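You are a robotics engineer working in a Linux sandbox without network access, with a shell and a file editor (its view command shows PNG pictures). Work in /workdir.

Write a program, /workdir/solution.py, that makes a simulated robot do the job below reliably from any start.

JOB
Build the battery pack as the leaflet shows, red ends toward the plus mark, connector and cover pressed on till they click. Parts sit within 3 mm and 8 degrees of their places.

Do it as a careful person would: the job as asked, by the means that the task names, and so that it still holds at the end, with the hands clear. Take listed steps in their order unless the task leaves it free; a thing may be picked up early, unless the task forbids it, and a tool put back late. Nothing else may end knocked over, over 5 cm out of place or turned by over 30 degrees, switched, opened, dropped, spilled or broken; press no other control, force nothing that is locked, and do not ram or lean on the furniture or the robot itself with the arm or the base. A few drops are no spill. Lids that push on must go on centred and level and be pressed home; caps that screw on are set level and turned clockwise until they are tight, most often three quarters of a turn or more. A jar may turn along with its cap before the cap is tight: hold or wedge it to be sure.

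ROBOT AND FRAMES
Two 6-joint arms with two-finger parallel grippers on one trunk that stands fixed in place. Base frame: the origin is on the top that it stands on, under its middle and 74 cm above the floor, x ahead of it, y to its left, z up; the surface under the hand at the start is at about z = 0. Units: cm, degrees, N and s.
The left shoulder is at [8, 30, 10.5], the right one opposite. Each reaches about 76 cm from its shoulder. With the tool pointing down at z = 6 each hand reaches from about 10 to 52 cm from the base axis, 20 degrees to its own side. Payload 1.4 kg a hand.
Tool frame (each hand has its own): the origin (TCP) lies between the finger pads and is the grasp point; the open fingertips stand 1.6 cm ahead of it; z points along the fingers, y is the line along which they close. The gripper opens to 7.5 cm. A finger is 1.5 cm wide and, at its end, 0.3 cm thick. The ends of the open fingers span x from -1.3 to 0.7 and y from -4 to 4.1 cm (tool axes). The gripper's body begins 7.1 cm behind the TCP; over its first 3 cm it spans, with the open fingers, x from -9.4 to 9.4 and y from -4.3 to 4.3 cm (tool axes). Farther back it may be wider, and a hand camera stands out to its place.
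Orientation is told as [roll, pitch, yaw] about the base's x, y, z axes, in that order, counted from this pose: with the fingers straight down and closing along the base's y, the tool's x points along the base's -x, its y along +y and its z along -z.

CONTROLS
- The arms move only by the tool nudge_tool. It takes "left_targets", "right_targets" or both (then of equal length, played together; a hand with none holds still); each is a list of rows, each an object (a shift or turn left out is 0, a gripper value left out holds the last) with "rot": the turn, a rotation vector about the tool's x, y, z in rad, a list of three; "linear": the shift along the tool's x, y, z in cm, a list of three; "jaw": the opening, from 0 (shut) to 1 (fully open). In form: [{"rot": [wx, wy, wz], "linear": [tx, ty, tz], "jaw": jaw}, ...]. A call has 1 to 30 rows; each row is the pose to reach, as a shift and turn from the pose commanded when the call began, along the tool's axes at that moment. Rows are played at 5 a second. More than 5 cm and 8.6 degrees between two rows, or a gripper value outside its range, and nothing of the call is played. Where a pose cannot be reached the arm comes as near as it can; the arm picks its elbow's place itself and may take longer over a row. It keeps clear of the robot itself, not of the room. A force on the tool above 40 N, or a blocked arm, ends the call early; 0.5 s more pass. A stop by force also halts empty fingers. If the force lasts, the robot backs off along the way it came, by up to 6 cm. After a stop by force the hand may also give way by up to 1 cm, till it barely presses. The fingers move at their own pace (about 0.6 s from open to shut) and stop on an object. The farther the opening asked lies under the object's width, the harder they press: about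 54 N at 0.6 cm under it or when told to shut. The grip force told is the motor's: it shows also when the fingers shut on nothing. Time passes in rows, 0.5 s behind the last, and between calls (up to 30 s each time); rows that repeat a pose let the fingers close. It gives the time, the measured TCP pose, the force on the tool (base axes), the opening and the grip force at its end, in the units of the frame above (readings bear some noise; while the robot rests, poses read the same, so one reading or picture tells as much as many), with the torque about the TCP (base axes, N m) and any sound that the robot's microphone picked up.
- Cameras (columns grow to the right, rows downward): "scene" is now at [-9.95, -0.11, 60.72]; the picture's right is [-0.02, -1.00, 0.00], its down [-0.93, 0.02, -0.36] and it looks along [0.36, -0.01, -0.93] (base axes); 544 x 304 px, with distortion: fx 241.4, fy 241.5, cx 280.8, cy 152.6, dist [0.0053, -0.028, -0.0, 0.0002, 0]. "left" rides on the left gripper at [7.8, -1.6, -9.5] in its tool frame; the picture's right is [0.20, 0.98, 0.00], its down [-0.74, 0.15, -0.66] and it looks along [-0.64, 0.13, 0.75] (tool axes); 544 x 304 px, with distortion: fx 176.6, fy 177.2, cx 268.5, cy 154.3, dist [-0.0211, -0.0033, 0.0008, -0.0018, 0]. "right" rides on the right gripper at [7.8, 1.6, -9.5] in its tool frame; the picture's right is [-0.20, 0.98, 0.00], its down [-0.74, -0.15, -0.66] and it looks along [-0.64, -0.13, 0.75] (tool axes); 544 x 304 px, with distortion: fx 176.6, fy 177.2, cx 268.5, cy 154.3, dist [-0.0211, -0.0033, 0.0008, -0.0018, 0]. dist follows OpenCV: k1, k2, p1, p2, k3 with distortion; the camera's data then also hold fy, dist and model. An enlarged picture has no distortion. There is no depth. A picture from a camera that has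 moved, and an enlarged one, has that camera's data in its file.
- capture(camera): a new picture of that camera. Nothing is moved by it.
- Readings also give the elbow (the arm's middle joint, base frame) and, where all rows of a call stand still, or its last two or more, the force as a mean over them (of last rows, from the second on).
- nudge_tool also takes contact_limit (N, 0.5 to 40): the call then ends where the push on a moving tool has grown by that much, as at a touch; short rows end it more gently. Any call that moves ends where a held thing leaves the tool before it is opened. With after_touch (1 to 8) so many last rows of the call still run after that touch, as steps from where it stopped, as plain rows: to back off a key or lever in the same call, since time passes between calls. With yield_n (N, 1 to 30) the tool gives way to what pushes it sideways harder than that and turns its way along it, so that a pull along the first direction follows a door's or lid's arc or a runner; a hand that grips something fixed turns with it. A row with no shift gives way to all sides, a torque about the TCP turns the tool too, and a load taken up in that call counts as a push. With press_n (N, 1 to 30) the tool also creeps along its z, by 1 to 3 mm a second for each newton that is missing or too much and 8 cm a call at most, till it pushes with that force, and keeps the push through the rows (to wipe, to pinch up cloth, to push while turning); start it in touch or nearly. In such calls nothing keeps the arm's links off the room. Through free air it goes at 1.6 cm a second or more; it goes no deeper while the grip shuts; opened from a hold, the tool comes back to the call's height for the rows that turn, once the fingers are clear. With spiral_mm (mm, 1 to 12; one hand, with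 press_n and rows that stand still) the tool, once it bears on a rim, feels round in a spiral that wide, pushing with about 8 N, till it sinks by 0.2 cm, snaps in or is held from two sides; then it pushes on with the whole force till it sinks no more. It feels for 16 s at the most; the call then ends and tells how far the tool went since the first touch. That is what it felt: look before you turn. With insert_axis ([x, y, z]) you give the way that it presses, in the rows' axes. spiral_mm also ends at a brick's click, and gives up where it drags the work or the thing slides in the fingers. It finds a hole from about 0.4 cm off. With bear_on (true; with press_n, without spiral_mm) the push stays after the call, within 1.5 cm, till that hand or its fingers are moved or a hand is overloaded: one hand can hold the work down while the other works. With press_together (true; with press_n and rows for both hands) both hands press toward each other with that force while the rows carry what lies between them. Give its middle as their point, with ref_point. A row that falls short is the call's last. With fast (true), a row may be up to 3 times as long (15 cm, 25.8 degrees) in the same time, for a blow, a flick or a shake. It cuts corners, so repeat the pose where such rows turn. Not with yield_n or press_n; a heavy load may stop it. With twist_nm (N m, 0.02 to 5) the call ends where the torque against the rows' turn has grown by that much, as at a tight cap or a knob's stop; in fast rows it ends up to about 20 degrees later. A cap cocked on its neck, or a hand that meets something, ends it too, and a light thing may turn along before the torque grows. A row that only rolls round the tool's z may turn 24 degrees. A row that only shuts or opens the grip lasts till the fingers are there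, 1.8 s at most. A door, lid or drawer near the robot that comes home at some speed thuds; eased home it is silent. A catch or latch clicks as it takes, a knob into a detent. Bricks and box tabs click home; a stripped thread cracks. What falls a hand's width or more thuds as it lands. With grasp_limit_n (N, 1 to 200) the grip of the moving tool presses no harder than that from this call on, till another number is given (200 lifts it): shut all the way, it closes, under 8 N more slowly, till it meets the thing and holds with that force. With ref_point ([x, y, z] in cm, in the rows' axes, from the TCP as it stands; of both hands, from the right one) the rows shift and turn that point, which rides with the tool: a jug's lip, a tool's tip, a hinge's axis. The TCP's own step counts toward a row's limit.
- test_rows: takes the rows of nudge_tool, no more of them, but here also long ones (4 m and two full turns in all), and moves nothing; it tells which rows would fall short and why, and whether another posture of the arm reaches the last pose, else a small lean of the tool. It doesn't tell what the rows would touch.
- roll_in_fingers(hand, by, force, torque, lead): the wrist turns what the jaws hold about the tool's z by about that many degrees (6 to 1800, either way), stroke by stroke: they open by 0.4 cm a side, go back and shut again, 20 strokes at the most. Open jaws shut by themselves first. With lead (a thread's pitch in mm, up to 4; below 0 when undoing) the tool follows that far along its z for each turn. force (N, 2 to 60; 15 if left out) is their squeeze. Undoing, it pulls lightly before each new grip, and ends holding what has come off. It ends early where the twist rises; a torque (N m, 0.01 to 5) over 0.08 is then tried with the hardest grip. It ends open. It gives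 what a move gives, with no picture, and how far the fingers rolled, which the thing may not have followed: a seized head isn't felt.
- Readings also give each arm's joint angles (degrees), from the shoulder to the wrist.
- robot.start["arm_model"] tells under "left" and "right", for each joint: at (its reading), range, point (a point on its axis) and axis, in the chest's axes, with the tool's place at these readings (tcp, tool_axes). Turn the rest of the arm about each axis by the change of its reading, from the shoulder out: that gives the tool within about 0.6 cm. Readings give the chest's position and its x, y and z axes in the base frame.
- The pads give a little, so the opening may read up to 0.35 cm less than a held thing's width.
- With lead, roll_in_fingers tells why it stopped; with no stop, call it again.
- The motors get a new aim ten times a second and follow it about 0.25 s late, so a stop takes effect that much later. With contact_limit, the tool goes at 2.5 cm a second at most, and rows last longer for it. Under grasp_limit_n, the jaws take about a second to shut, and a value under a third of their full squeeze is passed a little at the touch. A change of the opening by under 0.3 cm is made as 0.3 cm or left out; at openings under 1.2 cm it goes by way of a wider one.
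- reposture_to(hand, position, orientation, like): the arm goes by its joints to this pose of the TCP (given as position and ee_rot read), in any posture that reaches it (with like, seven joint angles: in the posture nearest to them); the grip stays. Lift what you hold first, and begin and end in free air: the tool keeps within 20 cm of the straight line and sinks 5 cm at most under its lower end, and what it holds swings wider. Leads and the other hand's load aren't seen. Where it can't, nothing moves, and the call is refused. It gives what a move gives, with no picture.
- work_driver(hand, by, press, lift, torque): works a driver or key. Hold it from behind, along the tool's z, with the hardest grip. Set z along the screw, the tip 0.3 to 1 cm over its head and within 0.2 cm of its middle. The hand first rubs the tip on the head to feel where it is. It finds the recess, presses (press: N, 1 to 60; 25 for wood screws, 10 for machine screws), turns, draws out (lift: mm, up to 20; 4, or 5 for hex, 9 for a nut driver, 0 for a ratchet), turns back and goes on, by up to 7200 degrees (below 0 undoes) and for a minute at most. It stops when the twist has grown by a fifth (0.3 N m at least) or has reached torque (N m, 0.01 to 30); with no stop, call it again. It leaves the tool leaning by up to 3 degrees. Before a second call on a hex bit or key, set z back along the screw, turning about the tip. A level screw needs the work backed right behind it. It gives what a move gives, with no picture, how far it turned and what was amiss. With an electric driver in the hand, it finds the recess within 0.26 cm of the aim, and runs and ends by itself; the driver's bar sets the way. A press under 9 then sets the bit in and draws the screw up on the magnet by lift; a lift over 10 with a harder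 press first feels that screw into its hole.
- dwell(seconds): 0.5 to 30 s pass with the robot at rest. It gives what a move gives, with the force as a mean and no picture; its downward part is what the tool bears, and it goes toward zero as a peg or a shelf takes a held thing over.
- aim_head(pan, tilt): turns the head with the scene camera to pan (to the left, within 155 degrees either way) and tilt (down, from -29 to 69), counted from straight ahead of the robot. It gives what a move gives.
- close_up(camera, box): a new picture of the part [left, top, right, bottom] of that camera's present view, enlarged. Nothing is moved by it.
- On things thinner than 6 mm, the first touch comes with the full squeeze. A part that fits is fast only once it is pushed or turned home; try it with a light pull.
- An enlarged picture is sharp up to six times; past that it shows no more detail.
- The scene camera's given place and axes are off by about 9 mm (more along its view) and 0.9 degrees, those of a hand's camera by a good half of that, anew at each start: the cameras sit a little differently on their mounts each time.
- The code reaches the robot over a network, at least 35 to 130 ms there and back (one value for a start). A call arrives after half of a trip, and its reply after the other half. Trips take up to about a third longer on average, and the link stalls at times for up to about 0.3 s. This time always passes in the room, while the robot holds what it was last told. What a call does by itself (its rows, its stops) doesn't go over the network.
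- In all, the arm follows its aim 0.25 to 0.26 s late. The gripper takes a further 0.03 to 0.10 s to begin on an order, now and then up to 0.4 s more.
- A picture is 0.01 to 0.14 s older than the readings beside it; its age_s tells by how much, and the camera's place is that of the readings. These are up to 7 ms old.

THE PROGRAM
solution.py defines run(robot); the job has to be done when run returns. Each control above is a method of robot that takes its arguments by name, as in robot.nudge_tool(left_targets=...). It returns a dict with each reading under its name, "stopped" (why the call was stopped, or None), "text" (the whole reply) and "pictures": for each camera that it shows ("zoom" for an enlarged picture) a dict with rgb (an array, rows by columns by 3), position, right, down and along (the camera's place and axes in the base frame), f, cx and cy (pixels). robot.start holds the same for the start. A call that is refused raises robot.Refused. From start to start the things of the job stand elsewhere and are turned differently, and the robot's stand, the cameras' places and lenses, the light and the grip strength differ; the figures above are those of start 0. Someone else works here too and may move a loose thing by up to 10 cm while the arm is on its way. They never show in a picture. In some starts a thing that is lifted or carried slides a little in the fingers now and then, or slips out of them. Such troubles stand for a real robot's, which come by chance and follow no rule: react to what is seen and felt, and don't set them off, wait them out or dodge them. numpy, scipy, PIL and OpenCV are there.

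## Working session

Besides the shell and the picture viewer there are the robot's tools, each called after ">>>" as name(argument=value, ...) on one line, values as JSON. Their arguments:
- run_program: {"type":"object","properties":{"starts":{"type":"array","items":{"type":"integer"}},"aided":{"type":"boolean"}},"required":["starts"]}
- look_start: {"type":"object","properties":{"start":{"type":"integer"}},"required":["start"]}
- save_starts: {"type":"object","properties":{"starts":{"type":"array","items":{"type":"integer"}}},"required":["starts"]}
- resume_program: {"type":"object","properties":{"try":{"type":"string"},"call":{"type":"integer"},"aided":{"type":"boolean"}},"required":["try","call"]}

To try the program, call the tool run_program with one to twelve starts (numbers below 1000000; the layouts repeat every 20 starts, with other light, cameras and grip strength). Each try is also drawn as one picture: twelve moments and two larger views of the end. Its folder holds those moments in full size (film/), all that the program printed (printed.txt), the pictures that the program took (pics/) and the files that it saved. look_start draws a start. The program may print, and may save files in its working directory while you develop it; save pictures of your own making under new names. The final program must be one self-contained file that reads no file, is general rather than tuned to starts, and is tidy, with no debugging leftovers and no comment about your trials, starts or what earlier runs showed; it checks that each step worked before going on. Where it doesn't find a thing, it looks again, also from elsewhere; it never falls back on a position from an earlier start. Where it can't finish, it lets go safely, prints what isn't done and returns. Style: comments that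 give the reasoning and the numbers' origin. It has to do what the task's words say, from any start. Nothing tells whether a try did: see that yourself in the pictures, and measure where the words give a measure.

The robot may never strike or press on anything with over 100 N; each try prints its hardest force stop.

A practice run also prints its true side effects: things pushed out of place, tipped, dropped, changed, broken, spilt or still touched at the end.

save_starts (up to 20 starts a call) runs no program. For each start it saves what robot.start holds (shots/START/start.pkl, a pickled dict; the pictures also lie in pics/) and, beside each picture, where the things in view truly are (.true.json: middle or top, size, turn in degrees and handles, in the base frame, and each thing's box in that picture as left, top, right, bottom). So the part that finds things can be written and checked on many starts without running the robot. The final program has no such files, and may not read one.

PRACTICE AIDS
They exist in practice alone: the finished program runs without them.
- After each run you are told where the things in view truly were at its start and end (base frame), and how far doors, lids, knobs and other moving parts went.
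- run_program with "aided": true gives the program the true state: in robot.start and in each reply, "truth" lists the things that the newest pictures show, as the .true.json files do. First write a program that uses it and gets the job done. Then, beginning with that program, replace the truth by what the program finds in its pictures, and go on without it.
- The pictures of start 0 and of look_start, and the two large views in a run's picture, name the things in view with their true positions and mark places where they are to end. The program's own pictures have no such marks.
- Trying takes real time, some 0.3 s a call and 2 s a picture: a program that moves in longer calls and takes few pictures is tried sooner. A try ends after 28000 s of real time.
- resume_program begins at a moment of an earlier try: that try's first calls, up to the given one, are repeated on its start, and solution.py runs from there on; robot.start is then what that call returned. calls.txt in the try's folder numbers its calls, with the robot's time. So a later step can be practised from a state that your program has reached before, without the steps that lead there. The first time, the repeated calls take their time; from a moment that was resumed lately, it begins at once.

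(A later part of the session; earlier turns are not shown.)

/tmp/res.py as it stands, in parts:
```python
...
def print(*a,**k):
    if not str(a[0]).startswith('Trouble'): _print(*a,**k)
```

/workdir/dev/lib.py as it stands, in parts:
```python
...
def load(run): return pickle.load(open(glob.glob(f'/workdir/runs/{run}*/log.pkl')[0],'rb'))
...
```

```bash
cd /workdir; grep -B12 -A14 TROUBLE runs/051_start2000/notes.txt | cut -c1-200
```

```text
[40]    gap 1.5 -> 1.52 0.1
[41]    fit68 calibrate fingers q0.71 n188 [-0.03 -0.05  0.03 -0.01 -0.22 -0.4  -0.  ]
[44]    fit69 meet_jig jig q0.57 n1096 [-0.27 -0.26  0.21 -0.41 -0.7  -0.14  0.01]
[44]    fit70 fitted jig q0.72 n898 [ 0.02 -0.01  0.07  0.    0.23  0.02  0.01]
[46]    fit72 fitted jig q0.68 n972 [ 0.29 -0.3  -0.07  0.61 -0.91  0.17 -0.  ]
[49]    fit74 fitted jig q0.68 n1311 [ 0.24 -0.01  0.25  0.43  1.06 -0.23  0.01]
[51]    fit76 fitted jig q0.79 n1132 [ 0.11  0.08 -0.01  0.3  -0.29 -0.13  0.01]
[55]    fit78 fitted jig q0.80 n1082 [-0.05  0.06 -0.07 -0.01 -0.12  0.    0.01]
[55]    touch 0.06
[57] plan right board [-27.66 -16.18   0.9 ] grasp [-1.88  0.    1.8 ] [-0.14  0.   -0.99] seat [2.4 0.  2.1]
[57] pick right board t=153
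[59]    ! nudge_tool right hand out of reach, approached as far as the arm can: row 7 (row 7: the arm would meet the robot's body; short by 1.1 cm and 2.0 degrees)
[60] TROUBLE the arm was stopped on its way
[75]    identify cover [(0.87, 10.1, 11.1), (0.1, 17.9, 6.0)]
[75]    identify cell [(0.62, -12.3, 13.3), (0.47, -12.8, -2.7), (0.45, -12.3, 17.8), (0.54, -12.3, 8.7), (0.4, -12.4, 4.1), (0.5, -12.4, 22.4), (0.16, -13.6, 15.6)]
[75]    identify board [(0.49, -27.7, -16.2)]
[75]    identify connector [(0.87, 7.7, -4.8), (0.09, 6.2, -5.7)]
[75]    identify blue plate [(0.38, -12.3, -16.8)]
[75]    identify white plate [(0.58, -12.7, -6.4), (0.64, -12.3, -22.1), (0.23, -7.6, 36.7), (0.08, -8.0, 32.9), (0.1, -5.6, 38.8), (0.17, -7.2, 35.7), (0.15, -6.7, 32.0), (0.13, -10.9, 30.8), (0.15, 
[75]    identify red plate [(0.58, -12.3, -11.6)]
[75] survey base [-28.12   0.71   0.  ] 3 2 [('cover', 10.1, 11.1), ('cell', -12.3, 13.3), ('cell', -12.3, 8.7), ('cell', -12.4, 22.4), ('cell', -12.8, -2.7), ('cell', -12.3, 17.8), ('cell', -12.4, 4.
[75] plan left board [-27.66 -16.18   0.9 ] grasp [0.73 0.   1.79] [-0.28  0.   -0.96] seat [2.4 0.  2.1]
[75] pick left board t=186
[79]    identify board [(0.4, -27.7, -17.0)]
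[79]    sighted [0.69, 0.69] [   0.01   -0.84    0.     -0.07   -0.46 -179.5 ]
[83]    last board q0.64 n214 [ 0.03  0.01  0.   -0.22  0.05  0.11]
[85]    sound 0.6
--
[206]    ! nudge_tool stops so far: 1, the hardest at 40 N
[207]    ! nudge_tool stops so far: 1, the hardest at 40 N
[208]    ! nudge_tool stops so far: 1, the hardest at 40 N
[209]    ! nudge_tool stops so far: 1, the hardest at 40 N
[210]    ! nudge_tool stops so far: 1, the hardest at 40 N
[211]    ! nudge_tool stops so far: 1, the hardest at 40 N
[212]    ! nudge_tool stops so far: 1, the hardest at 40 N
[213]    ! reposture_to stops so far: 1, the hardest at 40 N
[214]    ! nudge_tool stops so far: 1, the hardest at 40 N
[214]    gap 0 -> 0.3 54.3
[215]    ! nudge_tool stops so far: 1, the hardest at 40 N
[216]    load q0.94 [-0.   -0.02 -0.    0.01 -0.01 -0.43] 
[216] TROUBLE the white plate doesn't sit in its seat
[217]    ! nudge_tool stops so far: 1, the hardest at 40 N
[218]    ! nudge_tool stops so far: 1, the hardest at 40 N
[218] set_down right t=439
[219]    ! nudge_tool stops so far: 1, the hardest at 40 N
[220]    ! nudge_tool stops so far: 1, the hardest at 40 N
[221]    ! nudge_tool stops so far: 1, the hardest at 40 N
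[222]    ! nudge_tool stops so far: 1, the hardest at 40 N
[223]    ! nudge_tool stops so far: 1, the hardest at 40 N
[224]    ! reposture_to stops so far: 1, the hardest at 40 N
[225]    ! nudge_tool stops so far: 1, the hardest at 40 N
[225]    gap 2.62 -> 2.59 0.1
[226]    ! nudge_tool stops so far: 1, the hardest at 40 N
[227]    ! nudge_tool stops so far: 1, the hardest at 40 N
[228]    ! aim_head stops so far: 1, the hardest at 40 N
```

```bash
cd /workdir; cat dev/calls.py; cat dev/hooks.py
```

```text
import sys,pickle,glob,numpy as np
np.set_printoptions(precision=2,suppress=True,linewidth=200)
C=pickle.load(open(sorted(glob.glob('/workdir/runs/%s*'%sys.argv[1]))[0]+'/calls.pkl','rb'))
for i in range(int(sys.argv[2]),int(sys.argv[3])+1):
    n,k,r=C[i-1]
    if n!='nudge_tool': continue
    h=[s for s in('left','right') if s+'_targets' in k][0];T=k[h+'_targets']
    print(i,len(T),np.array(T[-1]['linear']),np.degrees(T[-1]['rot']),'->',r[h+'_position'],r[h+'_ee_rot'],'F',r[h+'_wrist_force'],'g',r[h+'_finger_gap'],r[h+'_joint angles'] if len(sys.argv)>4 else '','STOP' if r['stopped'] else '')


# ======== dev hooks
import pickle, sys, time, traceback
np.set_printoptions(precision=2, suppress=True, linewidth=200)
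_LOG=open('notes.txt','w'); _FITS=[]; _N=[0]; _T0=time.time(); _CALLS=[]
def note(*a): print('[%d]'%_N[0],*a,file=_LOG,flush=True)
def _name(shape):
    for k in (BOARD,CELL,CONNECTOR,COVER,*PLATES.values()):
        if k.shape is shape: return k.name
        if k.forms[-1].shape is shape: return 'lying '+k.name
    return 'jig' if shape is JIG or shape is BED else 'fingers'
def _tag(shape): return _name(shape) if _name(shape)!='fingers' else shape.solids
_call=Rig.call
def _c(self,name,**k):
    r=_call(self,name,**k); _N[0]+=1
    _CALLS.append((name,k,{**{a:b for a,b in r.items() if a!='pictures'},'est':[(_name(a.load.kind.shape),a.hand,a.grip) for a in getattr(self,'arms',[]) if a.load],'base':self.base[:3,3]}))
    if name not in('close_up','test_rows'):
        odd=[l for l in r['text'].split('\n') if not re.match(r'(clock|left_|right_|chest|head pan|(left|right) joints allow)',l)]
        if odd: note('   !',name,' | '.join(odd)[:420])
    return r
Rig.call=_c
_vi=View.__init__
def _v(self,*a): _vi(self,*a); self.n=_N[0]
View.__init__=_v
_sv0=Fit.solve
def _s(self,lever,*a,**k):
    self.count=len(lever);_sv0(self,lever,*a,**k)
Fit.solve=_s;Fit.count=0
_init=Fit.__init__; _VIEWS={}
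def _i(self,shape,guess,views,others,spread,*a,**k):
    _init(self,shape,guess,views,others,spread,*a,**k)
    for v in views[::-1]:
      if not hasattr(v,'saved'):
        v.saved=1; cv2.imwrite('v%03d.png'%v.n,np.clip(v.image[...,::-1]*160,0,255).astype(np.uint8))
    _FITS.append(dict(more=[(w.n,w.f,w.centre,w.pose.copy()) for w in views[1:]],n=v.n,f=v.f,c=v.centre,view=v.pose.copy(),shape=_tag(shape),guess=guess,pose=self.pose,spread=spread,a=a,k=k,q=self.quality,
        others=[(_tag(s),p) for s,p in others],by=sys._getframe(1).f_code.co_name))
    if (self.spread[0]>.07 or _FITS[-1]['by']!='fitted') and _FITS[-1]['by'] not in('<genexpr>','fit_loose','sight_load'): note('   fit%d %s %s q%.2f n%d'%(len(_FITS)-1,_FITS[-1]['by'],_name(shape),self.quality,self.count),self.step)
Fit.__init__=_i
def _wrap(cls,name,after=None):
    f=getattr(cls,name)
    def g(self,*a,**k):
        if not after: note(name,*[getattr(x,'side',None) or x.kind.name for x in a if isinstance(x,(Arm,Part))],'t=%d'%(time.time()-_T0))
        r=f(self,*a,**k)
        if after: after(self,r,*a)
        return r
    setattr(cls,name,g)
for _n in('meet_jig','pick','place','comb','set_down','retrieve','hand_over'): _wrap(Job,_n)
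_wrap(Job,'survey',lambda s,r,*a:note('survey base',s.rig.base[:3,3],len(s.pads),len(s.leaflets),[(p.kind.name,*p.pose[:2,3].round(1).tolist()) for p in s.loose]))
_wrap(Job,'plan',lambda s,r,*a:note('plan',r[0].side,r[1].kind.name,r[1].pose[:3,3],'grasp',r[2][:3,3],r[2][:3,2],'seat' if r[3] else 'detour seat',r[4][:3,3]))
_wrap(Arm,'set_gap',lambda s,r,g,*a:note('   gap',round(g,2),'->',s.gap,s.reading('grasp_force')))
_KINDS={k.name:k for k in (BOARD,CELL,CONNECTOR,COVER,*PLATES.values())}; _SEATS=[s for st in STEPS for s in st]; _STATES={}; _RESUME=None
_ARM=('met_jig','commanded','mount','stiffness','evidence','last_joints','last_rest')
_plan=Job.plan
def _p(self,*a,**k):
    if not any(a.load for a in self.rig.arms):
        import copy
        _STATES[_N[0]]=copy.deepcopy(dict(arms=[{k:getattr(a,k) for k in _ARM} for a in self.rig.arms],base=self.rig.base,readings={k:v for k,v in self.rig.readings.items() if k!='pictures'},
          loose=[(p.kind.name,p.pose) for p in self.loose],built=[(p.kind.name,p.pose) for p in self.built],open=[_SEATS.index(s) for s in self.open],
          pads=[(s.solids[0].corners,p) for s,p in self.pads],leaflets=[(s.solids[0].corners,p) for s,p in self.leaflets],busy=self.busy and self.busy.side,head_mount=self.head_mount,clearings=self.clearings))
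    return _plan(self,*a,**k)
Job.plan=_p
_jinit=Job.__init__
def _ji(self,robot):
    if not _RESUME:
        _STATES['start']=robot.start;return _jinit(self,robot)
    S=pickle.load(open('/workdir/runs/%s/states.pkl'%_RESUME[0],'rb'));s=S[_RESUME[1]];_STATES['start']=S['start'];_N[0]=_RESUME[1];_CALLS.extend([('x',{},{})]*_N[0])
    class R:
        start=S['start']
        def __getattr__(_,n): return getattr(robot,n)
    _jinit(self,R());r=self.rig;r.readings.update(s['readings']);r.base=s['base']
    for a,d in zip(r.arms,s['arms']): a.__dict__.update({'met_jig':True,**d})
    self.loose,self.built=([Part(_KINDS[n],p) for n,p in s[k]] for k in('loose','built'));self.open=[_SEATS[i] for i in s['open']]
    self.pads=[(Shape([Solid(c,PINK)]),p) for c,p in s['pads']];self.leaflets=[(Shape([Solid(c,WHITE)]),p) for c,p in s['leaflets']]
    self.head_mount=s['head_mount'];self.clearings=s.get('clearings');self.busy={a.side:a for a in r.arms}.get(s['busy'])
Job.__init__=_ji
_survey=Job.survey
def _sv(self):
    if _RESUME and not hasattr(self,'resumed'): self.resumed=True;return
    _survey(self)
Job.survey=_sv
_ALWAYS_FEEL=False
_ls=Job.looks_seated
def _l(self,arm,part,hand):
    r=_ls(self,arm,part,hand)
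    return r and not (_ALWAYS_FEEL and not part.kind.catch)
Job.looks_seated=_l
_run=run
def run(robot):
    try: _run(robot)
    except Exception as e:
        note(traceback.format_exc()); print(repr(e))
    finally:
        note('end t=%d'%(time.time()-_T0)); pickle.dump(_CALLS,open('calls.pkl','wb')); pickle.dump(_STATES,open('states.pkl','wb')); pickle.dump([{**d,'shape':d['shape'] if isinstance(d['shape'],str) else [(s.corners,s.colour,s.radius) for s in d['shape']],'others':[(s if isinstance(s,str) else [(x.corners,x.colour,x.radius) for x in s],p) for s,p in d['others']]} for d in _FITS],open('fits.pkl','wb'))
```

```bash
cd /workdir; sed -i "s/r'(clock|left_|right_|chest|head pan|/r'(stops so far|clock|left_|right_|chest|head pan|/" dev/hooks.py; grep -v "stops so far: 1, the hardest at 40 N$" runs/051_start2000/notes.txt | awk -F'[][]' '$2>=80 && $2<=218' | cut -c1-260; grep -n "stops so far" runs/051_start2000/notes.txt | head -2 | cut -c1-500
```

```text
[83]    last board q0.64 n214 [ 0.03  0.01  0.   -0.22  0.05  0.11]
[85]    sound 0.6
[90]    gap 0 -> 0.38 54.5
[91]    load q0.69 [ 0.16  0.    0.    0.01 -0.    0.27] 
[92] place left board t=211
[94]    fit144 fitted jig q0.70 n1058 [ 0.07 -0.17 -0.09 -0.13  0.08  0.07  0.01]
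[94]    load q0.53 [-0.    0.    0.    0.    0.   -0.04] 
[94]    miss [0.13 0.27 2.16]
[97]    fit148 fitted jig q0.71 n1064 [-0.06  0.03  0.   -0.08  0.03  0.03  0.01]
[97]    load q0.52 [ 0.    0.    0.   -0.    0.   -0.01] 
[97]    miss [0.09 0.08 0.08]
[105] left [ 0.18 -0.01  1.09 -0.69 -1.09  0.46] 0 0
[107]    fit152 fitted jig q0.71 n1039 [0.02 0.   0.02 0.03 0.01 0.03 0.  ]
[107]    load q0.43 [ 0.02  0.    0.   -0.    0.   -0.  ] 
[107]    miss [0.12 0.09 0.22]
[113] left [-0.    0.08  0.02  0.25  0.29  0.09] 0 0
[114]    gap 1.25 -> 1.28 0.1
[117]    fit156 fitted jig q0.70 n1367 [-0.1  -0.13  0.05  0.01 -0.13 -0.11  0.01]
[117]    fit158 looks_seated board q0.54 n149 [ 0.08  0.    0.09  0.01  0.09  0.   -0.01]
[117] seated board [-0.    0.08  0.09 -0.09  0.01  0.  ] 0.54
[117] plan right blue plate [-12.32 -16.85   1.4 ] grasp [-0.07  0.    1.88] [-0.14  0.   -0.99] seat [-0.36 10.65  2.1 ]
[117] pick right blue plate t=250
[120]    identify blue plate [(0.52, -12.6, -16.9)]
[120]    sighted [0.9, 0.9] [-0.3  -0.08 -0.   -0.02  0.09  0.66]
[124]    last blue plate q0.66 n101 [ 0.07  0.01 -0.    0.01 -0.12 -0.21]
[126]    sound -0.07
[129]    gap 0 -> 0.29 53.5
[130]    load q0.56 [ 0.02  0.06 -0.    0.01 -0.    0.14] 
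[131] place right blue plate t=276
[134]    fit164 fitted jig q0.69 n1249 [-0.13  0.14  0.13  0.27 -0.12  0.21  0.01]
[134]    load q0.55 [-0.   -0.01  0.    0.    0.    0.01] 
[134]    miss [0.1  0.35 2.  ]
[137]    fit168 fitted jig q0.69 n1157 [ 0.06 -0.02 -0.    0.09 -0.02 -0.03  0.01]
[137]    load q0.51 [-0.   -0.01  0.    0.    0.    0.01] 
[137]    miss [0.01 0.03 0.11]
[140] left [ 0.05  0.    0.17  0.33 -0.5   0.14] 0 0
[141]    gap 1.19 -> 1.18 0.0
[144]    fit172 fitted jig q0.70 n1286 [ 0.21 -0.06  0.03  0.06  0.11 -0.19  0.01]
[144]    fit174 looks_seated blue plate q0.71 n79 [ 0.   -0.    0.13  0.    0.07 -0.01 -0.01]
[144] seated blue plate [-0.    0.    0.13 -0.   -0.07 -0.01] 0.71
[144] plan right white plate [-12.66  -6.36   1.4 ] grasp [0.3  0.   1.78] [ 0.  0. -1.] seat [-0.36 -3.55  2.1 ]
[144] pick right white plate t=302
[146]    identify white plate [(0.56, -12.4, -6.4)]
[146]    sighted [0.62, 0.62] [ 0.28 -0.06 -0.    0.   -0.09  0.23]
[149]    last white plate q0.46 n97 [ 0.   -0.06 -0.   -0.02  0.23  1.09]
[151]    sound -0.0
[154]    ! nudge_tool stops so far: 1, the hardest at 40 N | stopped in row 1 (right hand): the force on the tool passed its limit at 40 N (the readings are from after the stop); the commanded pose is now the measured one
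[155]    gap 0 -> 0.46 0.1
[156]    load q0.60 [ 0.03  0.04 -0.    0.02 -0.   -0.09] 
[157] place right white plate t=318
[160]    fit184 fitted jig q0.76 n1802 [-0.02 -0.02 -0.13 -0.27  0.4  -0.14  0.01]
[160]    load q0.16 [-0.16 -0.   -0.   -0.   -0.   -0.  ] 
[160]    miss [0.21 0.1  2.19]
[163]    fit188 fitted jig q0.77 n1864 [-0.04  0.03  0.02  0.01  0.13 -0.    0.01]
[163]    load q0.13 [-0.03  0.   -0.   -0.    0.    0.  ] 
[163]    miss [0.05 0.13 0.1 ]
[169] left [-0.1  -0.06 -0.26  0.44 -0.21 -0.1 ] 0 0
[170]    gap 1.19 -> 1.15 0.1
[173]    fit192 fitted jig q0.73 n1822 [-0.16  0.08 -0.04 -0.04  0.08  0.25  0.01]
[173]    fit194 looks_seated white plate q0.27 n33 [ 0.01  0.   -1.37 -0.   -6.87 -0.   -0.02]
[173] seated white plate [-0.01 -0.   -1.37  0.    6.87 -0.  ] 0.27
[175]    fit195 fitted jig q0.76 n1854 [ 0.13 -0.1  -0.01  0.01 -0.02 -0.27  0.01]
[179]    felt -0.62
[186]    fit197 fitted jig q0.69 n2014 [-0.13  0.05 -0.01 -0.07  0.1   0.3   0.01]
[192]    fit199 fitted jig q0.70 n1877 [ 0.02 -0.05 -0.08 -0.2   0.15 -0.13  0.02]
[192]    fit201 locate white plate q0.21 n142 [-0.47  0.06 -0.08 10.6   3.12  0.69  0.02]
[192]    fit202 locate white plate q0.24 n126 [-0.32 -0.2   0.14  6.66 -4.37 -0.71 -0.04]
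[192]    fit203 locate white plate q1.00 n15 [  0.03  -0.17   0.02 -11.53  -6.35   1.31  -0.03]
[192]    fit204 locate white plate q1.00 n15 [-0.03  0.17  0.02 11.53  6.34  1.32 -0.03]
[192]    fit205 locate white plate q0.65 n20 [ 0.24  0.13  0.16  0.4  -0.87  0.07  0.03]
[192]    fit206 locate white plate q0.65 n20 [-0.24 -0.13  0.16 -0.37  0.82  0.04  0.03]
[192]    fit207 locate white plate q0.50 n24 [-0.02  0.11  0.2  -4.9   0.76 -0.12  0.06]
[192]    fit208 locate white plate q0.50 n24 [ 0.02 -0.11  0.2   4.87 -0.75 -0.1   0.06]
[192]    fit209 locate white plate q0.29 n80 [-0.37  0.47  0.35 -1.76 -1.85 -6.05 -0.07]
[192]    fit210 locate white plate q0.29 n80 [ 0.37 -0.46  0.35  1.69  1.93 -6.03 -0.07]
[192]    fit211 locate white plate q0.81 n21 [-0.22  0.07  0.09  1.87  1.    0.86  0.02]
[192]    fit212 locate white plate q0.81 n21 [ 0.22 -0.07  0.09 -1.88 -1.    0.87  0.02]
[192]    fit213 locate white plate q0.26 n19 [-0.2   0.18  0.2   0.62 -2.93  2.27  0.02]
[192]    fit214 locate white plate q0.26 n19 [ 0.2  -0.18  0.2  -0.63  2.91  2.28  0.02]
[192]    fit215 locate white plate q0.44 n25 [ 0.07  0.23  0.19 -8.7  -2.64 -0.57  0.07]
[192]    fit216 locate white plate q0.44 n25 [-0.07 -0.23  0.19  8.73  2.63 -0.5   0.07]
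[192]    fit217 locate white plate q0.53 n17 [ 0.01  0.04 -0.02 -1.56  0.69 -4.31 -0.  ]
[192]    fit218 locate white plate q0.53 n17 [-0.01 -0.04 -0.02  1.59 -0.69 -4.33 -0.  ]
[192]    fit219 locate lying white plate q0.52 n82 [ 0.27 -0.1  -0.25  2.62 -1.41  1.7  -0.01]
[192]    fit220 locate lying white plate q0.55 n82 [-0.33  0.15 -0.24  0.07  2.72  2.52 -0.05]
[192]    fit221 locate lying white plate q0.59 n88 [ 0.47 -0.04  0.06 -7.8  -2.88  4.59 -0.22]
[192]    fit222 locate lying white plate q0.59 n88 [-0.47  0.04  0.06  7.8   2.88  4.59 -0.22]
[192]    located [(0.3, True, -12.5, -7.0, 1.0), (0.26, True, -12.5, -7.0, 1.0), (0.25, False, 12.2, 15.5, 1.1), (0.21, False, 12.2, 15.5, 1.1)]
[205]    fit223 locate white plate q0.17 n24 [-0.02 -0.1  -0.12 -3.28 -1.4  -0.75 -0.01]
[205]    fit224 locate white plate q0.68 n143 [-0.27  0.04 -0.01  4.63  3.2   0.07  0.01]
[205]    fit225 locate white plate q0.67 n143 [ 0.27 -0.04 -0.01 -4.49 -3.21  0.09  0.  ]
[205]    fit226 locate white plate q0.11 n57 [ 0.17  0.48  0.05 -3.07  1.3   2.67  0.  ]
[205]    fit227 locate white plate q0.14 n57 [-0.18 -0.48  0.06  3.42 -1.15  2.56  0.  ]
[205]    fit228 locate white plate q0.65 n155 [ -0.02  -0.2   -0.04 -10.98  -1.63  -0.54   0.05]
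[205]    fit229 locate white plate q0.66 n155 [ 0.02  0.2  -0.04 10.99  1.61 -0.54  0.05]
[205]    fit230 locate white plate q0.27 n79 [-0.27  0.21  0.23  4.55  2.89  0.27 -0.07]
[205]    fit231 locate white plate q0.24 n84 [ 0.23 -0.21  0.14 -4.67 -2.38 -0.78 -0.02]
[205]    fit232 locate white plate q0.39 n163 [ 0.38  0.46 -0.18 13.08  2.69 -2.13  0.08]
[205]    fit233 locate white plate q0.42 n160 [ -0.26  -0.52  -0.16 -16.98  -0.32  -4.08   0.08]
[205]    fit234 locate white plate q0.20 n65 [ -0.35   0.28  -0.01 -10.88  -0.56   2.27   0.01]
[205]    fit235 locate white plate q0.20 n64 [ 0.35 -0.24 -0.05  8.26  1.47  2.05  0.  ]
[205]    fit236 locate white plate q0.31 n167 [ 0.29 -0.18  0.17  0.02 -5.08 -4.28  0.02]
[205]    fit237 locate white plate q0.33 n166 [-0.33  0.18  0.18 -1.03  4.34 -3.84  0.02]
[205]    fit238 locate white plate q0.30 n57 [ 0.02  0.53 -0.27 13.38 -3.39 -1.23 -0.01]
[205]    fit239 locate white plate q0.30 n57 [ -0.02  -0.53  -0.28 -13.33   3.4   -1.2   -0.01]
[205]    fit240 locate lying white plate q0.20 n61 [ 0.25 -0.06  0.31 12.39 -1.32  1.14  0.01]
[205]    fit241 locate lying white plate q0.20 n61 [ -0.24   0.06   0.31 -12.37   1.32   1.14   0.01]
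[205]    fit242 locate lying white plate q0.75 n8 [ -0.02   0.07   0.43 -22.51   1.67  -0.59   0.  ]
[205]    fit243 locate lying white plate q0.19 n37 [ 0.03  0.06  0.52 22.5  -1.34 -0.99  0.01]
[205]    fit244 locate lying white plate q0.39 n46 [ 0.27  0.06  0.36 -3.62 -5.7  -0.3   0.06]
[205]    fit245 locate lying white plate q0.37 n46 [-0.28 -0.06  0.36  3.62  5.72 -0.37  0.06]
[205]    fit246 locate lying white plate q0.63 n147 [-0.64 -0.25  0.06  4.81  3.22 21.11  0.  ]
[205]    fit247 locate lying white plate q0.61 n147 [ 0.57  0.22  0.06 -4.84 -3.16 21.22  0.  ]
[205]    fit248 locate lying white plate q0.20 n65 [ 0.33  0.17  0.08  2.7  -2.75 -0.16 -0.02]
[205]    fit249 locate lying white plate q0.22 n65 [-0.32 -0.11  0.14 -5.    1.63  0.58 -0.04]
[205]    fit250 locate lying white plate q0.67 n143 [-0.36  0.02 -0.19 -8.12  0.37 10.52  0.01]
[205]    fit251 locate lying white plate q0.67 n143 [ 0.36 -0.02 -0.19  8.09 -0.38 10.51  0.01]
[205]    fit252 locate lying white plate q0.25 n81 [-0.1   0.52  0.24  0.65 -2.92  1.26 -0.01]
[205]    fit253 locate lying white plate q0.22 n87 [ 0.08  0.48  0.04 -1.69  1.6   0.03 -0.02]
[205]    fit254 locate lying white plate q0.07 n82 [  0.25  -0.26   0.08 -10.7   -1.98  -3.72  -0.  ]
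[205]    fit255 locate lying white plate q0.11 n94 [ 0.29  0.23  0.06 -4.79 -0.4  -4.52 -0.01]
[205]    located [(0.53, True, -12.2, -6.7, 1.5), (0.51, True, -12.5, -6.1, 1.5), (0.49, True, -12.5, -6.1, 1.5), (0.49, True, -12.2, -6.7, 1.5)]
[205]    fetch right 1.2 [-0.52  0.    1.8 ] [ 0.14 -0.   -0.99] -0.2 [-12.22  -6.72   1.5 ] [0.03 0.35 0.94]
[214]    gap 0 -> 0.3 54.3
[216]    load q0.94 [-0.   -0.02 -0.    0.01 -0.01 -0.43] 
[216] TROUBLE the white plate doesn't sit in its seat
[218] set_down right t=439
96:[154]    ! nudge_tool stops so far: 1, the hardest at 40 N | stopped in row 1 (right hand): the force on the tool passed its limit at 40 N (the readings are from after the stop); the commanded pose is now the measured one
97:[155]    ! reposture_to stops so far: 1, the hardest at 40 N
```

```bash
cd /workdir; python3 dev/calls.py 051_start2000 145 160 j; python3 - <<'E'
import pickle
C=pickle.load(open('/workdir/runs/051_start2000/calls.pkl','rb'))
for i in (153,154,155):
    n,k,r=C[i-1]; print(i,n,k); print('\n'.join(l for l in r['text'].split('\n') if not l.startswith('left')))
E
```

```text
145 14 [-11.72  17.12  -2.21] [-0.31 -8.22  0.06] -> [15.88, -10.0, 7.61] [-0.1, 1.3, -179.9] F [0.2, 1.2, 0.5] g 7.15 [75.7, -13.6, 0.0, 127.9, 65.3, 91.2, -104.4] 
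147 4 [ 0.25 -3.97  0.  ] [ 0.09  0.1  -0.22] -> [16.04, -6.35, 7.56] [0.3, 1.1, -179.9] F [-0.3, -1.1, 0.0] g 2.54 [77.4, -5.0, 0.0, 120.9, 64.2, 91.2, -102.7] 
148 5 [-0.05 -0.01  2.89] [-0.  0. -0.] -> [16.06, -6.19, 4.84] [-0.2, 1.2, 179.9] F [0.6, -0.3, 1.0] g 2.54 [77.4, -3.5, 0.0, 125.9, 57.1, 91.2, -102.5] 
150 8 [-0.06 -0.01  3.14] [0. 0. 0.] -> [16.02, -6.19, 2.35] [-0.2, 1.2, 179.9] F [-0.4, 0.6, 7.2] g 2.54 [77.5, -1.3, 0.0, 129.9, 50.9, 91.2, -102.5] 
152 3 [-0.02 -0.02 -1.11] [-0.3  -0.12 -0.21] -> [15.97, -6.23, 3.28] [0.4, 1.1, -179.9] F [0.1, -0.4, -0.1] g 2.54 [77.6, -1.8, 0.0, 128.1, 53.8, 91.2, -102.4] 
153 2 [ 0.   -0.04 -0.13] [ 0.21 -0.01 -0.01] -> [16.01, -6.2, 3.37] [0.1, 1.2, 180.0] F [0.4, -0.6, -1.1] g 2.54 [77.5, -2.1, 0.0, 128.1, 53.8, 91.2, -102.4] 
154 2 [ 0. -0.  0.] [-0. -0.  0.] -> [16.05, -6.13, 3.57] [0.1, 1.4, 179.9] F [1.0, 0.1, -0.7] g 0.46 [77.5, -2.1, 0.0, 127.7, 54.1, 91.4, -102.4] STOP
157 4 [ 0.1   0.01 -4.3 ] [ 0. -0.  0.] -> [16.03, -6.23, 7.69] [0.4, 1.3, -179.9] F [0.5, -0.4, -1.0] g 0.46 [77.6, -4.8, 0.0, 120.4, 64.5, 91.3, -102.5] 
158 30 [10.61 -2.17  0.42] [ -1.55  -0.08 168.6 ] -> [26.63, -3.98, 7.7] [-0.2, -0.5, 11.7] F [-1.5, -1.4, -0.1] g 0.46 [47.4, 21.2, 0.0, 90.1, 68.3, 90.5, 35.7] 
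159 3 [-1.45  0.24  0.19] [-0.05  0.04 11.25] -> [27.85, -3.42, 7.51] [-0.1, -0.5, 0.5] F [-1.2, -0.2, 0.3] g 0.46 [45.6, 22.8, 0.0, 88.4, 68.5, 90.4, 45.1] 
153 nudge_tool {'right_targets': [{'linear': [0.0038506805187061843, -0.03800374549869723, -0.1285894475418532], 'rot': [0.0035888659886780003, -0.00023475604221741422, -0.00011424485477204584]}, {'linear': [0.0038506805187061843, -0.03800374549869723, -0.1285894475418532], 'rot': [0.0035888659886780003, -0.00023475604221742118, -0.00011424485477204585]}]}
clock: 248.1
right_position: [16.01, -6.2, 3.37]
right_ee_rot: [0.1, 1.2, 180.0]
right_wrist_force: [0.4, -0.6, -1.1]
right_wrist_torque: [0.05, 0.0, -0.03]
right_finger_gap: 2.54
right_grasp_force: 0.0
right_joint angles: [77.5, -2.1, 0.0, 128.1, 53.8, 91.2, -102.4]
right_elbow: [6.2, -29.0, 36.89]
right joints allow a turn about the tool's z of: [230.0, -10.0]
chest position: [0.01, -0.01, 10.5]
chest axes: [[1.0, 0.0, 0.0], [0.0, 1.0, 0.0], [0.0, 0.0, 1.0]]
head pan, tilt: [0.0, 60.0]
154 nudge_tool {'right_targets': [{'linear': [0.0, -8.881784197001252e-16, 4.440892098500626e-16], 'rot': [-3.376083362381718e-19, -7.001269261100762e-19, 1.1448566398056163e-19], 'jaw': 0.0}, {'linear': [0.0, -8.881784197001252e-16, 4.440892098500626e-16], 'rot': [-3.376083362381718e-19, -7.001269261100762e-19, 1.1448566398056163e-19], 'jaw': 0.0}]}
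clock: 248.9
right_position: [16.05, -6.13, 3.57]
right_ee_rot: [0.1, 1.4, 179.9]
right_wrist_force: [1.0, 0.1, -0.7]
right_mean force: [0.05, -0.47, 1.17]
right_wrist_torque: [0.0, 0.02, -0.02]
right_finger_gap: 0.46
right_grasp_force: 0.1
right_joint angles: [77.5, -2.1, 0.0, 127.7, 54.1, 91.4, -102.4]
right_elbow: [6.2, -29.0, 36.89]
right joints allow a turn about the tool's z of: [230.0, -10.0]
chest position: [0.01, -0.01, 10.5]
chest axes: [[1.0, 0.0, 0.0], [0.0, 1.0, 0.0], [0.0, 0.0, 1.0]]
head pan, tilt: [0.0, 60.0]
stops so far: 1, the hardest at 40 N
stopped in row 1 (right hand): the force on the tool passed its limit at 40 N (the readings are from after the stop); the commanded pose is now the measured one
155 reposture_to {'hand': 'right', 'position': [16.05, -6.13, 3.57], 'orientation': [0.1, 1.4, 179.9], 'like': [77.5, -2.1, 0.0, 127.7, 54.1, 91.4, -102.4]}
clock: 249.7
right_position: [16.01, -6.11, 3.57]
right_ee_rot: [0.1, 1.4, 180.0]
right_wrist_force: [1.0, 0.2, -1.3]
right_wrist_torque: [0.02, 0.03, -0.01]
right_finger_gap: 0.46
right_grasp_force: 0.1
right_joint angles: [77.6, -2.1, 0.0, 127.7, 54.1, 91.3, -102.4]
right_elbow: [6.2, -29.0, 36.89]
chest position: [0.01, -0.01, 10.5]
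chest axes: [[1.0, 0.0, 0.0], [0.0, 1.0, 0.0], [0.0, 0.0, 1.0]]
head pan, tilt: [0.0, 60.0]
stops so far: 1, the hardest at 40 N
```

```bash
cd /workdir; grep -n "options" dev/src/30_arm.py dev/src/40_job.py; grep -n "set_gap(" dev/src/*.py dev/drop.py; python3 - <<'E'
import pickle,glob,numpy as np,collections
lo=collections.defaultdict(list)
for d in sorted(glob.glob('/workdir/runs/0[45]*_start*'))[-70:]:
    try: C=pickle.load(open(d+'/calls.pkl','rb'))
    except Exception: continue
    for i,(n,k,r) in enumerate(C):
        if r.get('est') and n in('nudge_tool','reposture_to') and not any('jaw' in t for v in k.values() if isinstance(v,list) for t in v if isinstance(t,dict)):
            f=max(r['left_grasp_force'],r['right_grasp_force'])
            lo[r['est'][0][0]].append((f,d[-14:],i+1))
for k,v in lo.items(): v.sort(); print(k,len(v),v[:3],[x for x in v if '2000' not in x[1]][:2],v[-1])
E
```

```text
dev/src/30_arm.py:196:    def play(self, poses, gap=None, longest=(4.5, 8), **options):
dev/src/30_arm.py:201:            reply = self.rig.call("nudge_tool", **self.targets(batch, gap), **options)
dev/src/30_arm.py:223:    def set_gap(self, gap, **options):
dev/src/30_arm.py:224:        self.play([self.commanded] * 2, gap, **options)
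dev/src/30_arm.py:226:    def shift(self, by, gap=None, **options):
dev/src/30_arm.py:229:                         gap, **options)
dev/src/30_arm.py:223:    def set_gap(self, gap, **options):
dev/src/40_job.py:232:            arm.set_gap(gap)
dev/src/40_job.py:490:            arm.set_gap(arm.gap + 1)
dev/src/40_job.py:545:        arm.set_gap(0)
dev/src/40_job.py:551:            arm.set_gap(kind.opening(inv(grip)))
dev/src/40_job.py:663:        arm.set_gap(part.kind.release)
dev/src/40_job.py:689:        arm.set_gap(part.kind.opening(inv(arm.grip)))
dev/src/40_job.py:849:            giver.set_gap(giver.gap + 1.2)
board 856 [(0.1, 'ns/047_start71', 130), (0.2, 'ns/047_start71', 131), (38.3, 'ns/043_start74', 73)] [(0.1, 'ns/047_start71', 130), (0.2, 'ns/047_start71', 131)] (60.9, '/051_start2012', 83)
blue plate 704 [(0.1, 'ns/043_start69', 150), (0.1, 'ns/043_start74', 218), (0.1, 'ns/045_start70', 161)] [(0.1, 'ns/043_start69', 150), (0.1, 'ns/043_start74', 218)] (60.5, '/051_start2012', 106)
white plate 1658 [(0.0, '/051_start2000', 161), (0.0, '/051_start2000', 162), (0.0, '/051_start2000', 166)] [(0.0, 'ns/047_start77', 324), (0.1, 'ns/043_start69', 195)] (60.7, 'ns/049_start92', 135)
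red plate 600 [(0.0, 'ns/047_start75', 581), (0.1, 'ns/045_start70', 353), (0.1, 'ns/045_start73', 419)] [(0.0, 'ns/047_start75', 581), (0.1, 'ns/045_start70', 353)] (60.3, 'ns/049_start92', 200)
cell 3284 [(0.0, 'ns/045_start70', 461), (0.0, 'ns/045_start70', 538), (0.0, 'ns/045_start74', 536)] [(0.0, 'ns/045_start70', 461), (0.0, 'ns/045_start70', 538)] (60.8, 'ns/049_start92', 230)
connector 750 [(0.1, 'ns/045_start70', 961), (0.1, 'ns/045_start74', 725), (0.1, 'ns/046_start74', 725)] [(0.1, 'ns/045_start70', 961), (0.1, 'ns/045_start74', 725)] (60.6, 'ns/049_start91', 463)
cover 593 [(0.1, 'ns/045_start70', 1039), (0.1, 'ns/045_start74', 826), (0.1, 'ns/047_start75', 1198)] [(0.1, 'ns/045_start70', 1039), (0.1, 'ns/045_start74', 826)] (60.6, '/050_start1012', 430)
lying board 193 [(53.3, 'ns/043_start74', 109), (53.4, 'ns/043_start74', 111), (53.4, 'ns/043_start74', 122)] [(53.3, 'ns/043_start74', 109), (53.4, 'ns/043_start74', 111)] (58.5, 'ns/047_start78', 155)
lying blue plate 37 [(53.5, 'ns/043_start74', 248), (53.6, 'ns/043_start74', 254), (53.6, 'ns/043_start74', 256)] [(53.5, 'ns/043_start74', 248), (53.6, 'ns/043_start74', 254)] (58.4, 'ns/047_start75', 205)
lying red plate 29 [(52.1, 'ns/045_start70', 377), (52.8, 'ns/045_start70', 385), (52.9, 'ns/045_start70', 380)] [(52.1, 'ns/045_start70', 377), (52.8, 'ns/045_start70', 385)] (58.2, 'ns/047_start77', 605)
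lying white plate 79 [(53.4, 'ns/045_start74', 372), (53.5, 'ns/045_start74', 320), (53.7, 'ns/045_start74', 312)] [(53.4, 'ns/045_start74', 372), (53.5, 'ns/045_start74', 320)] (58.5, 'ns/047_start77', 348)
lying connector 63 [(52.3, 'ns/046_start74', 1109), (52.3, 'ns/046_start74', 1114), (52.4, 'ns/046_start74', 1118)] [(52.3, 'ns/046_start74', 1109), (52.3, 'ns/046_start74', 1114)] (54.6, 'ns/046_start74', 1044)
```

```bash
cd /workdir; python3 - <<'E'
import pickle,glob,numpy as np,collections
lo=[];hi=[]
for d in sorted(glob.glob('/workdir/runs/04[89]_start*')+glob.glob('/workdir/runs/05*_start*')):
    C=pickle.load(open(d+'/calls.pkl','rb'))
    for i,(n,k,r) in enumerate(C):
        if n not in('nudge_tool','reposture_to'): continue
        jaw=[t['jaw'] for v in k.values() if isinstance(v,list) for t in v if isinstance(t,dict) and 'jaw' in t]
        f=max(r['left_grasp_force'],r['right_grasp_force'])
        if r.get('est') and not jaw: lo.append((f,r['est'][0][0],d[-14:],i+1))
        if jaw and jaw[-1]==0 and len(jaw)==2: hi.append((f,d[-14:],i+1))
lo=[x for x in sorted(lo) if '2000' not in x[2]];print(len(lo),lo[:8]);print(len(hi),sorted(hi)[:8])
E
```

```text
6680 [(0.5, 'cover', '/051_start2012', 458), (50.1, 'board', '/051_start2008', 69), (50.1, 'cell', '/051_start2006', 285), (50.1, 'cell', 'ns/048_start86', 317), (50.1, 'white plate', '/051_start2006', 192), (50.1, 'white plate', 'ns/048_start85', 142), (50.2, 'cell', '/051_start2006', 259), (50.2, 'cell', '/051_start2006', 393)]
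642 [(0.1, '/051_start2000', 154), (50.1, 'ns/048_start85', 162), (50.3, '/051_start2006', 128), (50.5, '/050_start1008', 155), (50.5, '/050_start1008', 488), (50.5, '/051_start2008', 452), (50.5, 'ns/048_start85', 395), (50.5, 'ns/048_start86', 394)]
```

```bash
cd /workdir; python3 dev/calls.py 051_start2012 450 475; awk -F'[][]' '$2>=440' runs/051_start2012/notes.txt | cut -c1-200; python3 - <<'E'
import pickle
C=pickle.load(open('/workdir/runs/051_start2012/calls.pkl','rb'))
for i in range(455,462):
    n,k,r=C[i-1]; print(i,n,r.get('left_finger_gap'),r.get('left_grasp_force'),r.get('right_finger_gap'),r.get('right_grasp_force'))
E
```

```text
451 2 [-0.01 -0.01 -0.04] [-0.03  0.27 -0.17] -> [43.68, 9.38, 6.28] [-2.7, -9.3, -87.1] F [-4.8, 3.6, -2.4] g 7.25  
452 6 [0.57 0.15 3.37] [ 0. -0. -0.] -> [43.65, 9.46, 3.34] [-2.5, -9.5, -86.9] F [-1.7, 0.8, 0.0] g 7.25  
454 3 [0.22 0.06 1.3 ] [ 0. -0. -0.] -> [43.72, 9.39, 2.32] [-2.2, -9.7, -86.9] F [-1.0, 0.8, 0.8] g 7.25  
455 2 [0.11 0.01 0.24] [ 0.15  0.05 -0.28] -> [43.69, 9.43, 1.99] [-2.3, -9.7, -86.6] F [-0.5, -0.1, 0.8] g 7.25  
456 2 [ 0.  0. -0.] [ 0. -0.  0.] -> [43.67, 9.41, 1.84] [-2.5, -9.5, -86.4] F [1.1, -1.4, 0.8] g 5.82  
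458 5 [-0.82 -0.23 -4.86] [ 0. -0.  0.] -> [43.53, 9.55, 5.97] [-3.1, -9.2, -86.3] F [-1.7, 0.9, -1.0] g 5.91  
459 7 [ -8.11 -11.23   2.02] [0.36 0.66 0.36] -> [32.99, 0.61, 6.11] [-3.6, -8.8, -86.5] F [1.5, -2.6, 0.1] g 5.8  
461 3 [0.14 0.01 1.12] [0.1  0.03 0.3 ] -> [32.87, 0.67, 5.21] [-3.6, -8.7, -86.8] F [-0.7, 0.0, 1.2] g 5.8  
462 2 [-0.11  0.02 -0.11] [-0.39 -0.13  0.08] -> [32.95, 0.6, 5.2] [-3.1, -8.6, -86.9] F [0.6, -0.1, -0.8] g 5.8  
463 2 [-0.06 -0.04 -0.13] [-0.05 -0.21  0.02] -> [32.93, 0.58, 5.23] [-3.0, -8.8, -86.9] F [1.0, -0.7, -0.7] g 5.8  
465 2 [-0.04 -0.03 -0.11] [ 0.03 -0.04  0.08] -> [32.92, 0.51, 5.33] [-2.9, -8.8, -86.9] F [2.7, -2.8, 0.1] g 5.8  
466 2 [ 0.02 -0.02 -0.05] [ 0.1  -0.04  0.08] -> [32.89, 0.54, 5.33] [-3.0, -8.7, -86.9] F [0.5, -0.3, -0.3] g 5.8  
467 6 [0.21 0.06 1.26] [ 0.  0. -0.] -> [32.91, 0.37, 4.58] [-2.7, -9.2, -87.0] F [0.7, 0.5, 1.1] g 5.8  
468 9 [0.08 0.02 0.47] [ 0.  0. -0.] -> [32.93, 0.44, 4.44] [-2.4, -9.3, -87.1] F [4.7, -4.4, 2.9] g 5.8  
470 2 [-0.  0.  0.] [ 0. -0.  0.] -> [32.92, 0.47, 4.43] [-2.4, -9.2, -87.1] F [0.5, 0.1, -1.1] g 6.71  
471 2 [-0.34 -0.09 -2.08] [ 0. -0.  0.] -> [32.9, 0.47, 6.11] [-2.7, -8.8, -87.1] F [-1.3, 2.7, -2.1] g 6.71  
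472 2 [ 0.04 -0.02 -0.62] [ 0.62  0.23 -0.36] -> [32.93, 0.55, 6.98] [-2.9, -8.8, -87.0] F [-1.4, 0.5, 0.1] g 7.21  
475 2 [-0.07  0.11 -0.3 ] [ 0.02  0.14 -0.19] -> [33.04, 0.43, 7.62] [-2.7, -9.0, -86.9] F [-0.9, 2.1, -0.4] g 2.34  
[440]    press [-0.11  0.02 -0.06 -0.87 -1.33 -0.27] [-5.8, 3.0, 15.4]
[441]    press [-0.14 -0.01 -0.1  -0.97 -1.53 -0.28] [-5.3, 1.6, 19.1]
[442]    press [-0.13 -0.01 -0.14 -0.96 -1.63 -0.28] [-6.8, 2.2, 20.6]
[443]    press [-0.12 -0.01 -0.17 -0.96 -1.93 -0.39] [-8.1, 4.0, 21.9]
[444]    press [-0.13 -0.02 -0.22 -1.05 -1.94 -0.39] [-8.4, 5.3, 23.7]
[445]    ! nudge_tool heard: snap
[445]    press [-0.12 -0.   -0.32 -1.15 -2.14 -0.31] [-10.0, 4.5, 26.3]
[447] plan left cover [10.67  9.05  0.53] grasp [-0.52  0.    1.37] [ 0.14 -0.   -0.99] seat [0.  0.  2.7]
[447] pick left cover t=683
[450]    identify cover [(0.67, 10.7, 9.1), (0.09, 17.7, -6.2)]
[450]    sighted [1.0, 1.0] [-0.    0.01 -0.02  0.27 -0.    0.17]
[453]    last cover q0.78 n247 [-0.02 -0.08 -0.05 -0.14  0.02 -0.16]
[456]    gap 0 -> 5.82 59.5
[457]    load q0.68 [ 0.06  0.05 -0.   -0.02 -0.01  0.  ] 
[458] place left cover t=696
[460]    fit287 fitted jig q1.00 n47 [-0.06  0.    0.01 -0.03  0.07 -0.15  0.  ]
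[460]    load q0.67 [-0.04 -0.01 -0.01 -0.01 -0.05  0.17] 
[460]    miss [0.14 0.1  0.75]
[464]    fit291 fitted jig q0.98 n46 [-0.02  0.    0.   -0.01  0.02 -0.03 -0.  ]
[464]    load q0.69 [ 0.   -0.   -0.   -0.01 -0.04  0.08] 
[464]    miss [0.06 0.05 0.18]
[469] left [ 0.03 -0.09  0.39 -0.32 -0.63  0.01] 0 0
[470]    gap 6.69 -> 6.71 0.1
[474]    fit295 fitted jig q0.94 n155 [ 0.12 -0.02  0.03  0.14  0.04  0.17  0.  ]
[474]    fit297 looks_seated cover q0.84 n354 [ 0.06 -0.    0.15 -0.01 -0.04 -0.1   0.01]
[474] seated cover [-0.   -0.06  0.15 -0.04  0.01 -0.1 ] 0.84
[476]    fit298 fitted jig q0.98 n124 [ 0.02  0.01 -0.02  0.07  0.08 -0.03  0.01]
[480]    press [ 0.02 -0.05  0.74 -0.05 -0.1  -0.1 ] [3.3, -2.8, 1.6]
[481]    press [ 0.01  0.05  0.23 -0.15 -0.19  0.11] [0.2, -1.4, 3.4]
[482]    press [ 0.01  0.05  0.18 -0.24 -0.29  0.03] [0.4, -1.1, 6.7]
[483]    press [ 0.01  0.03  0.16 -0.32 -0.39  0.05] [3.2, -2.3, 9.9]
[484]    press [-0.06 -0.05  0.08 -0.71 -0.7  -0.  ] [0.7, -0.4, 13.0]
[485]    ! nudge_tool heard: snap
[485]    press [ 0.04  0.07 -0.02 -0.8  -0.8   0.11] [1.0, -1.3, 16.6]
[490] end t=734
455 nudge_tool 7.25 0.1 7.23 0.0
456 nudge_tool 5.82 59.5 7.23 0.1
457 close_up None None None None
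458 nudge_tool 5.91 0.5 7.23 0.0
459 nudge_tool 5.8 59.8 7.23 0.0
460 close_up None None None None
461 nudge_tool 5.8 59.5 7.23 0.0
```

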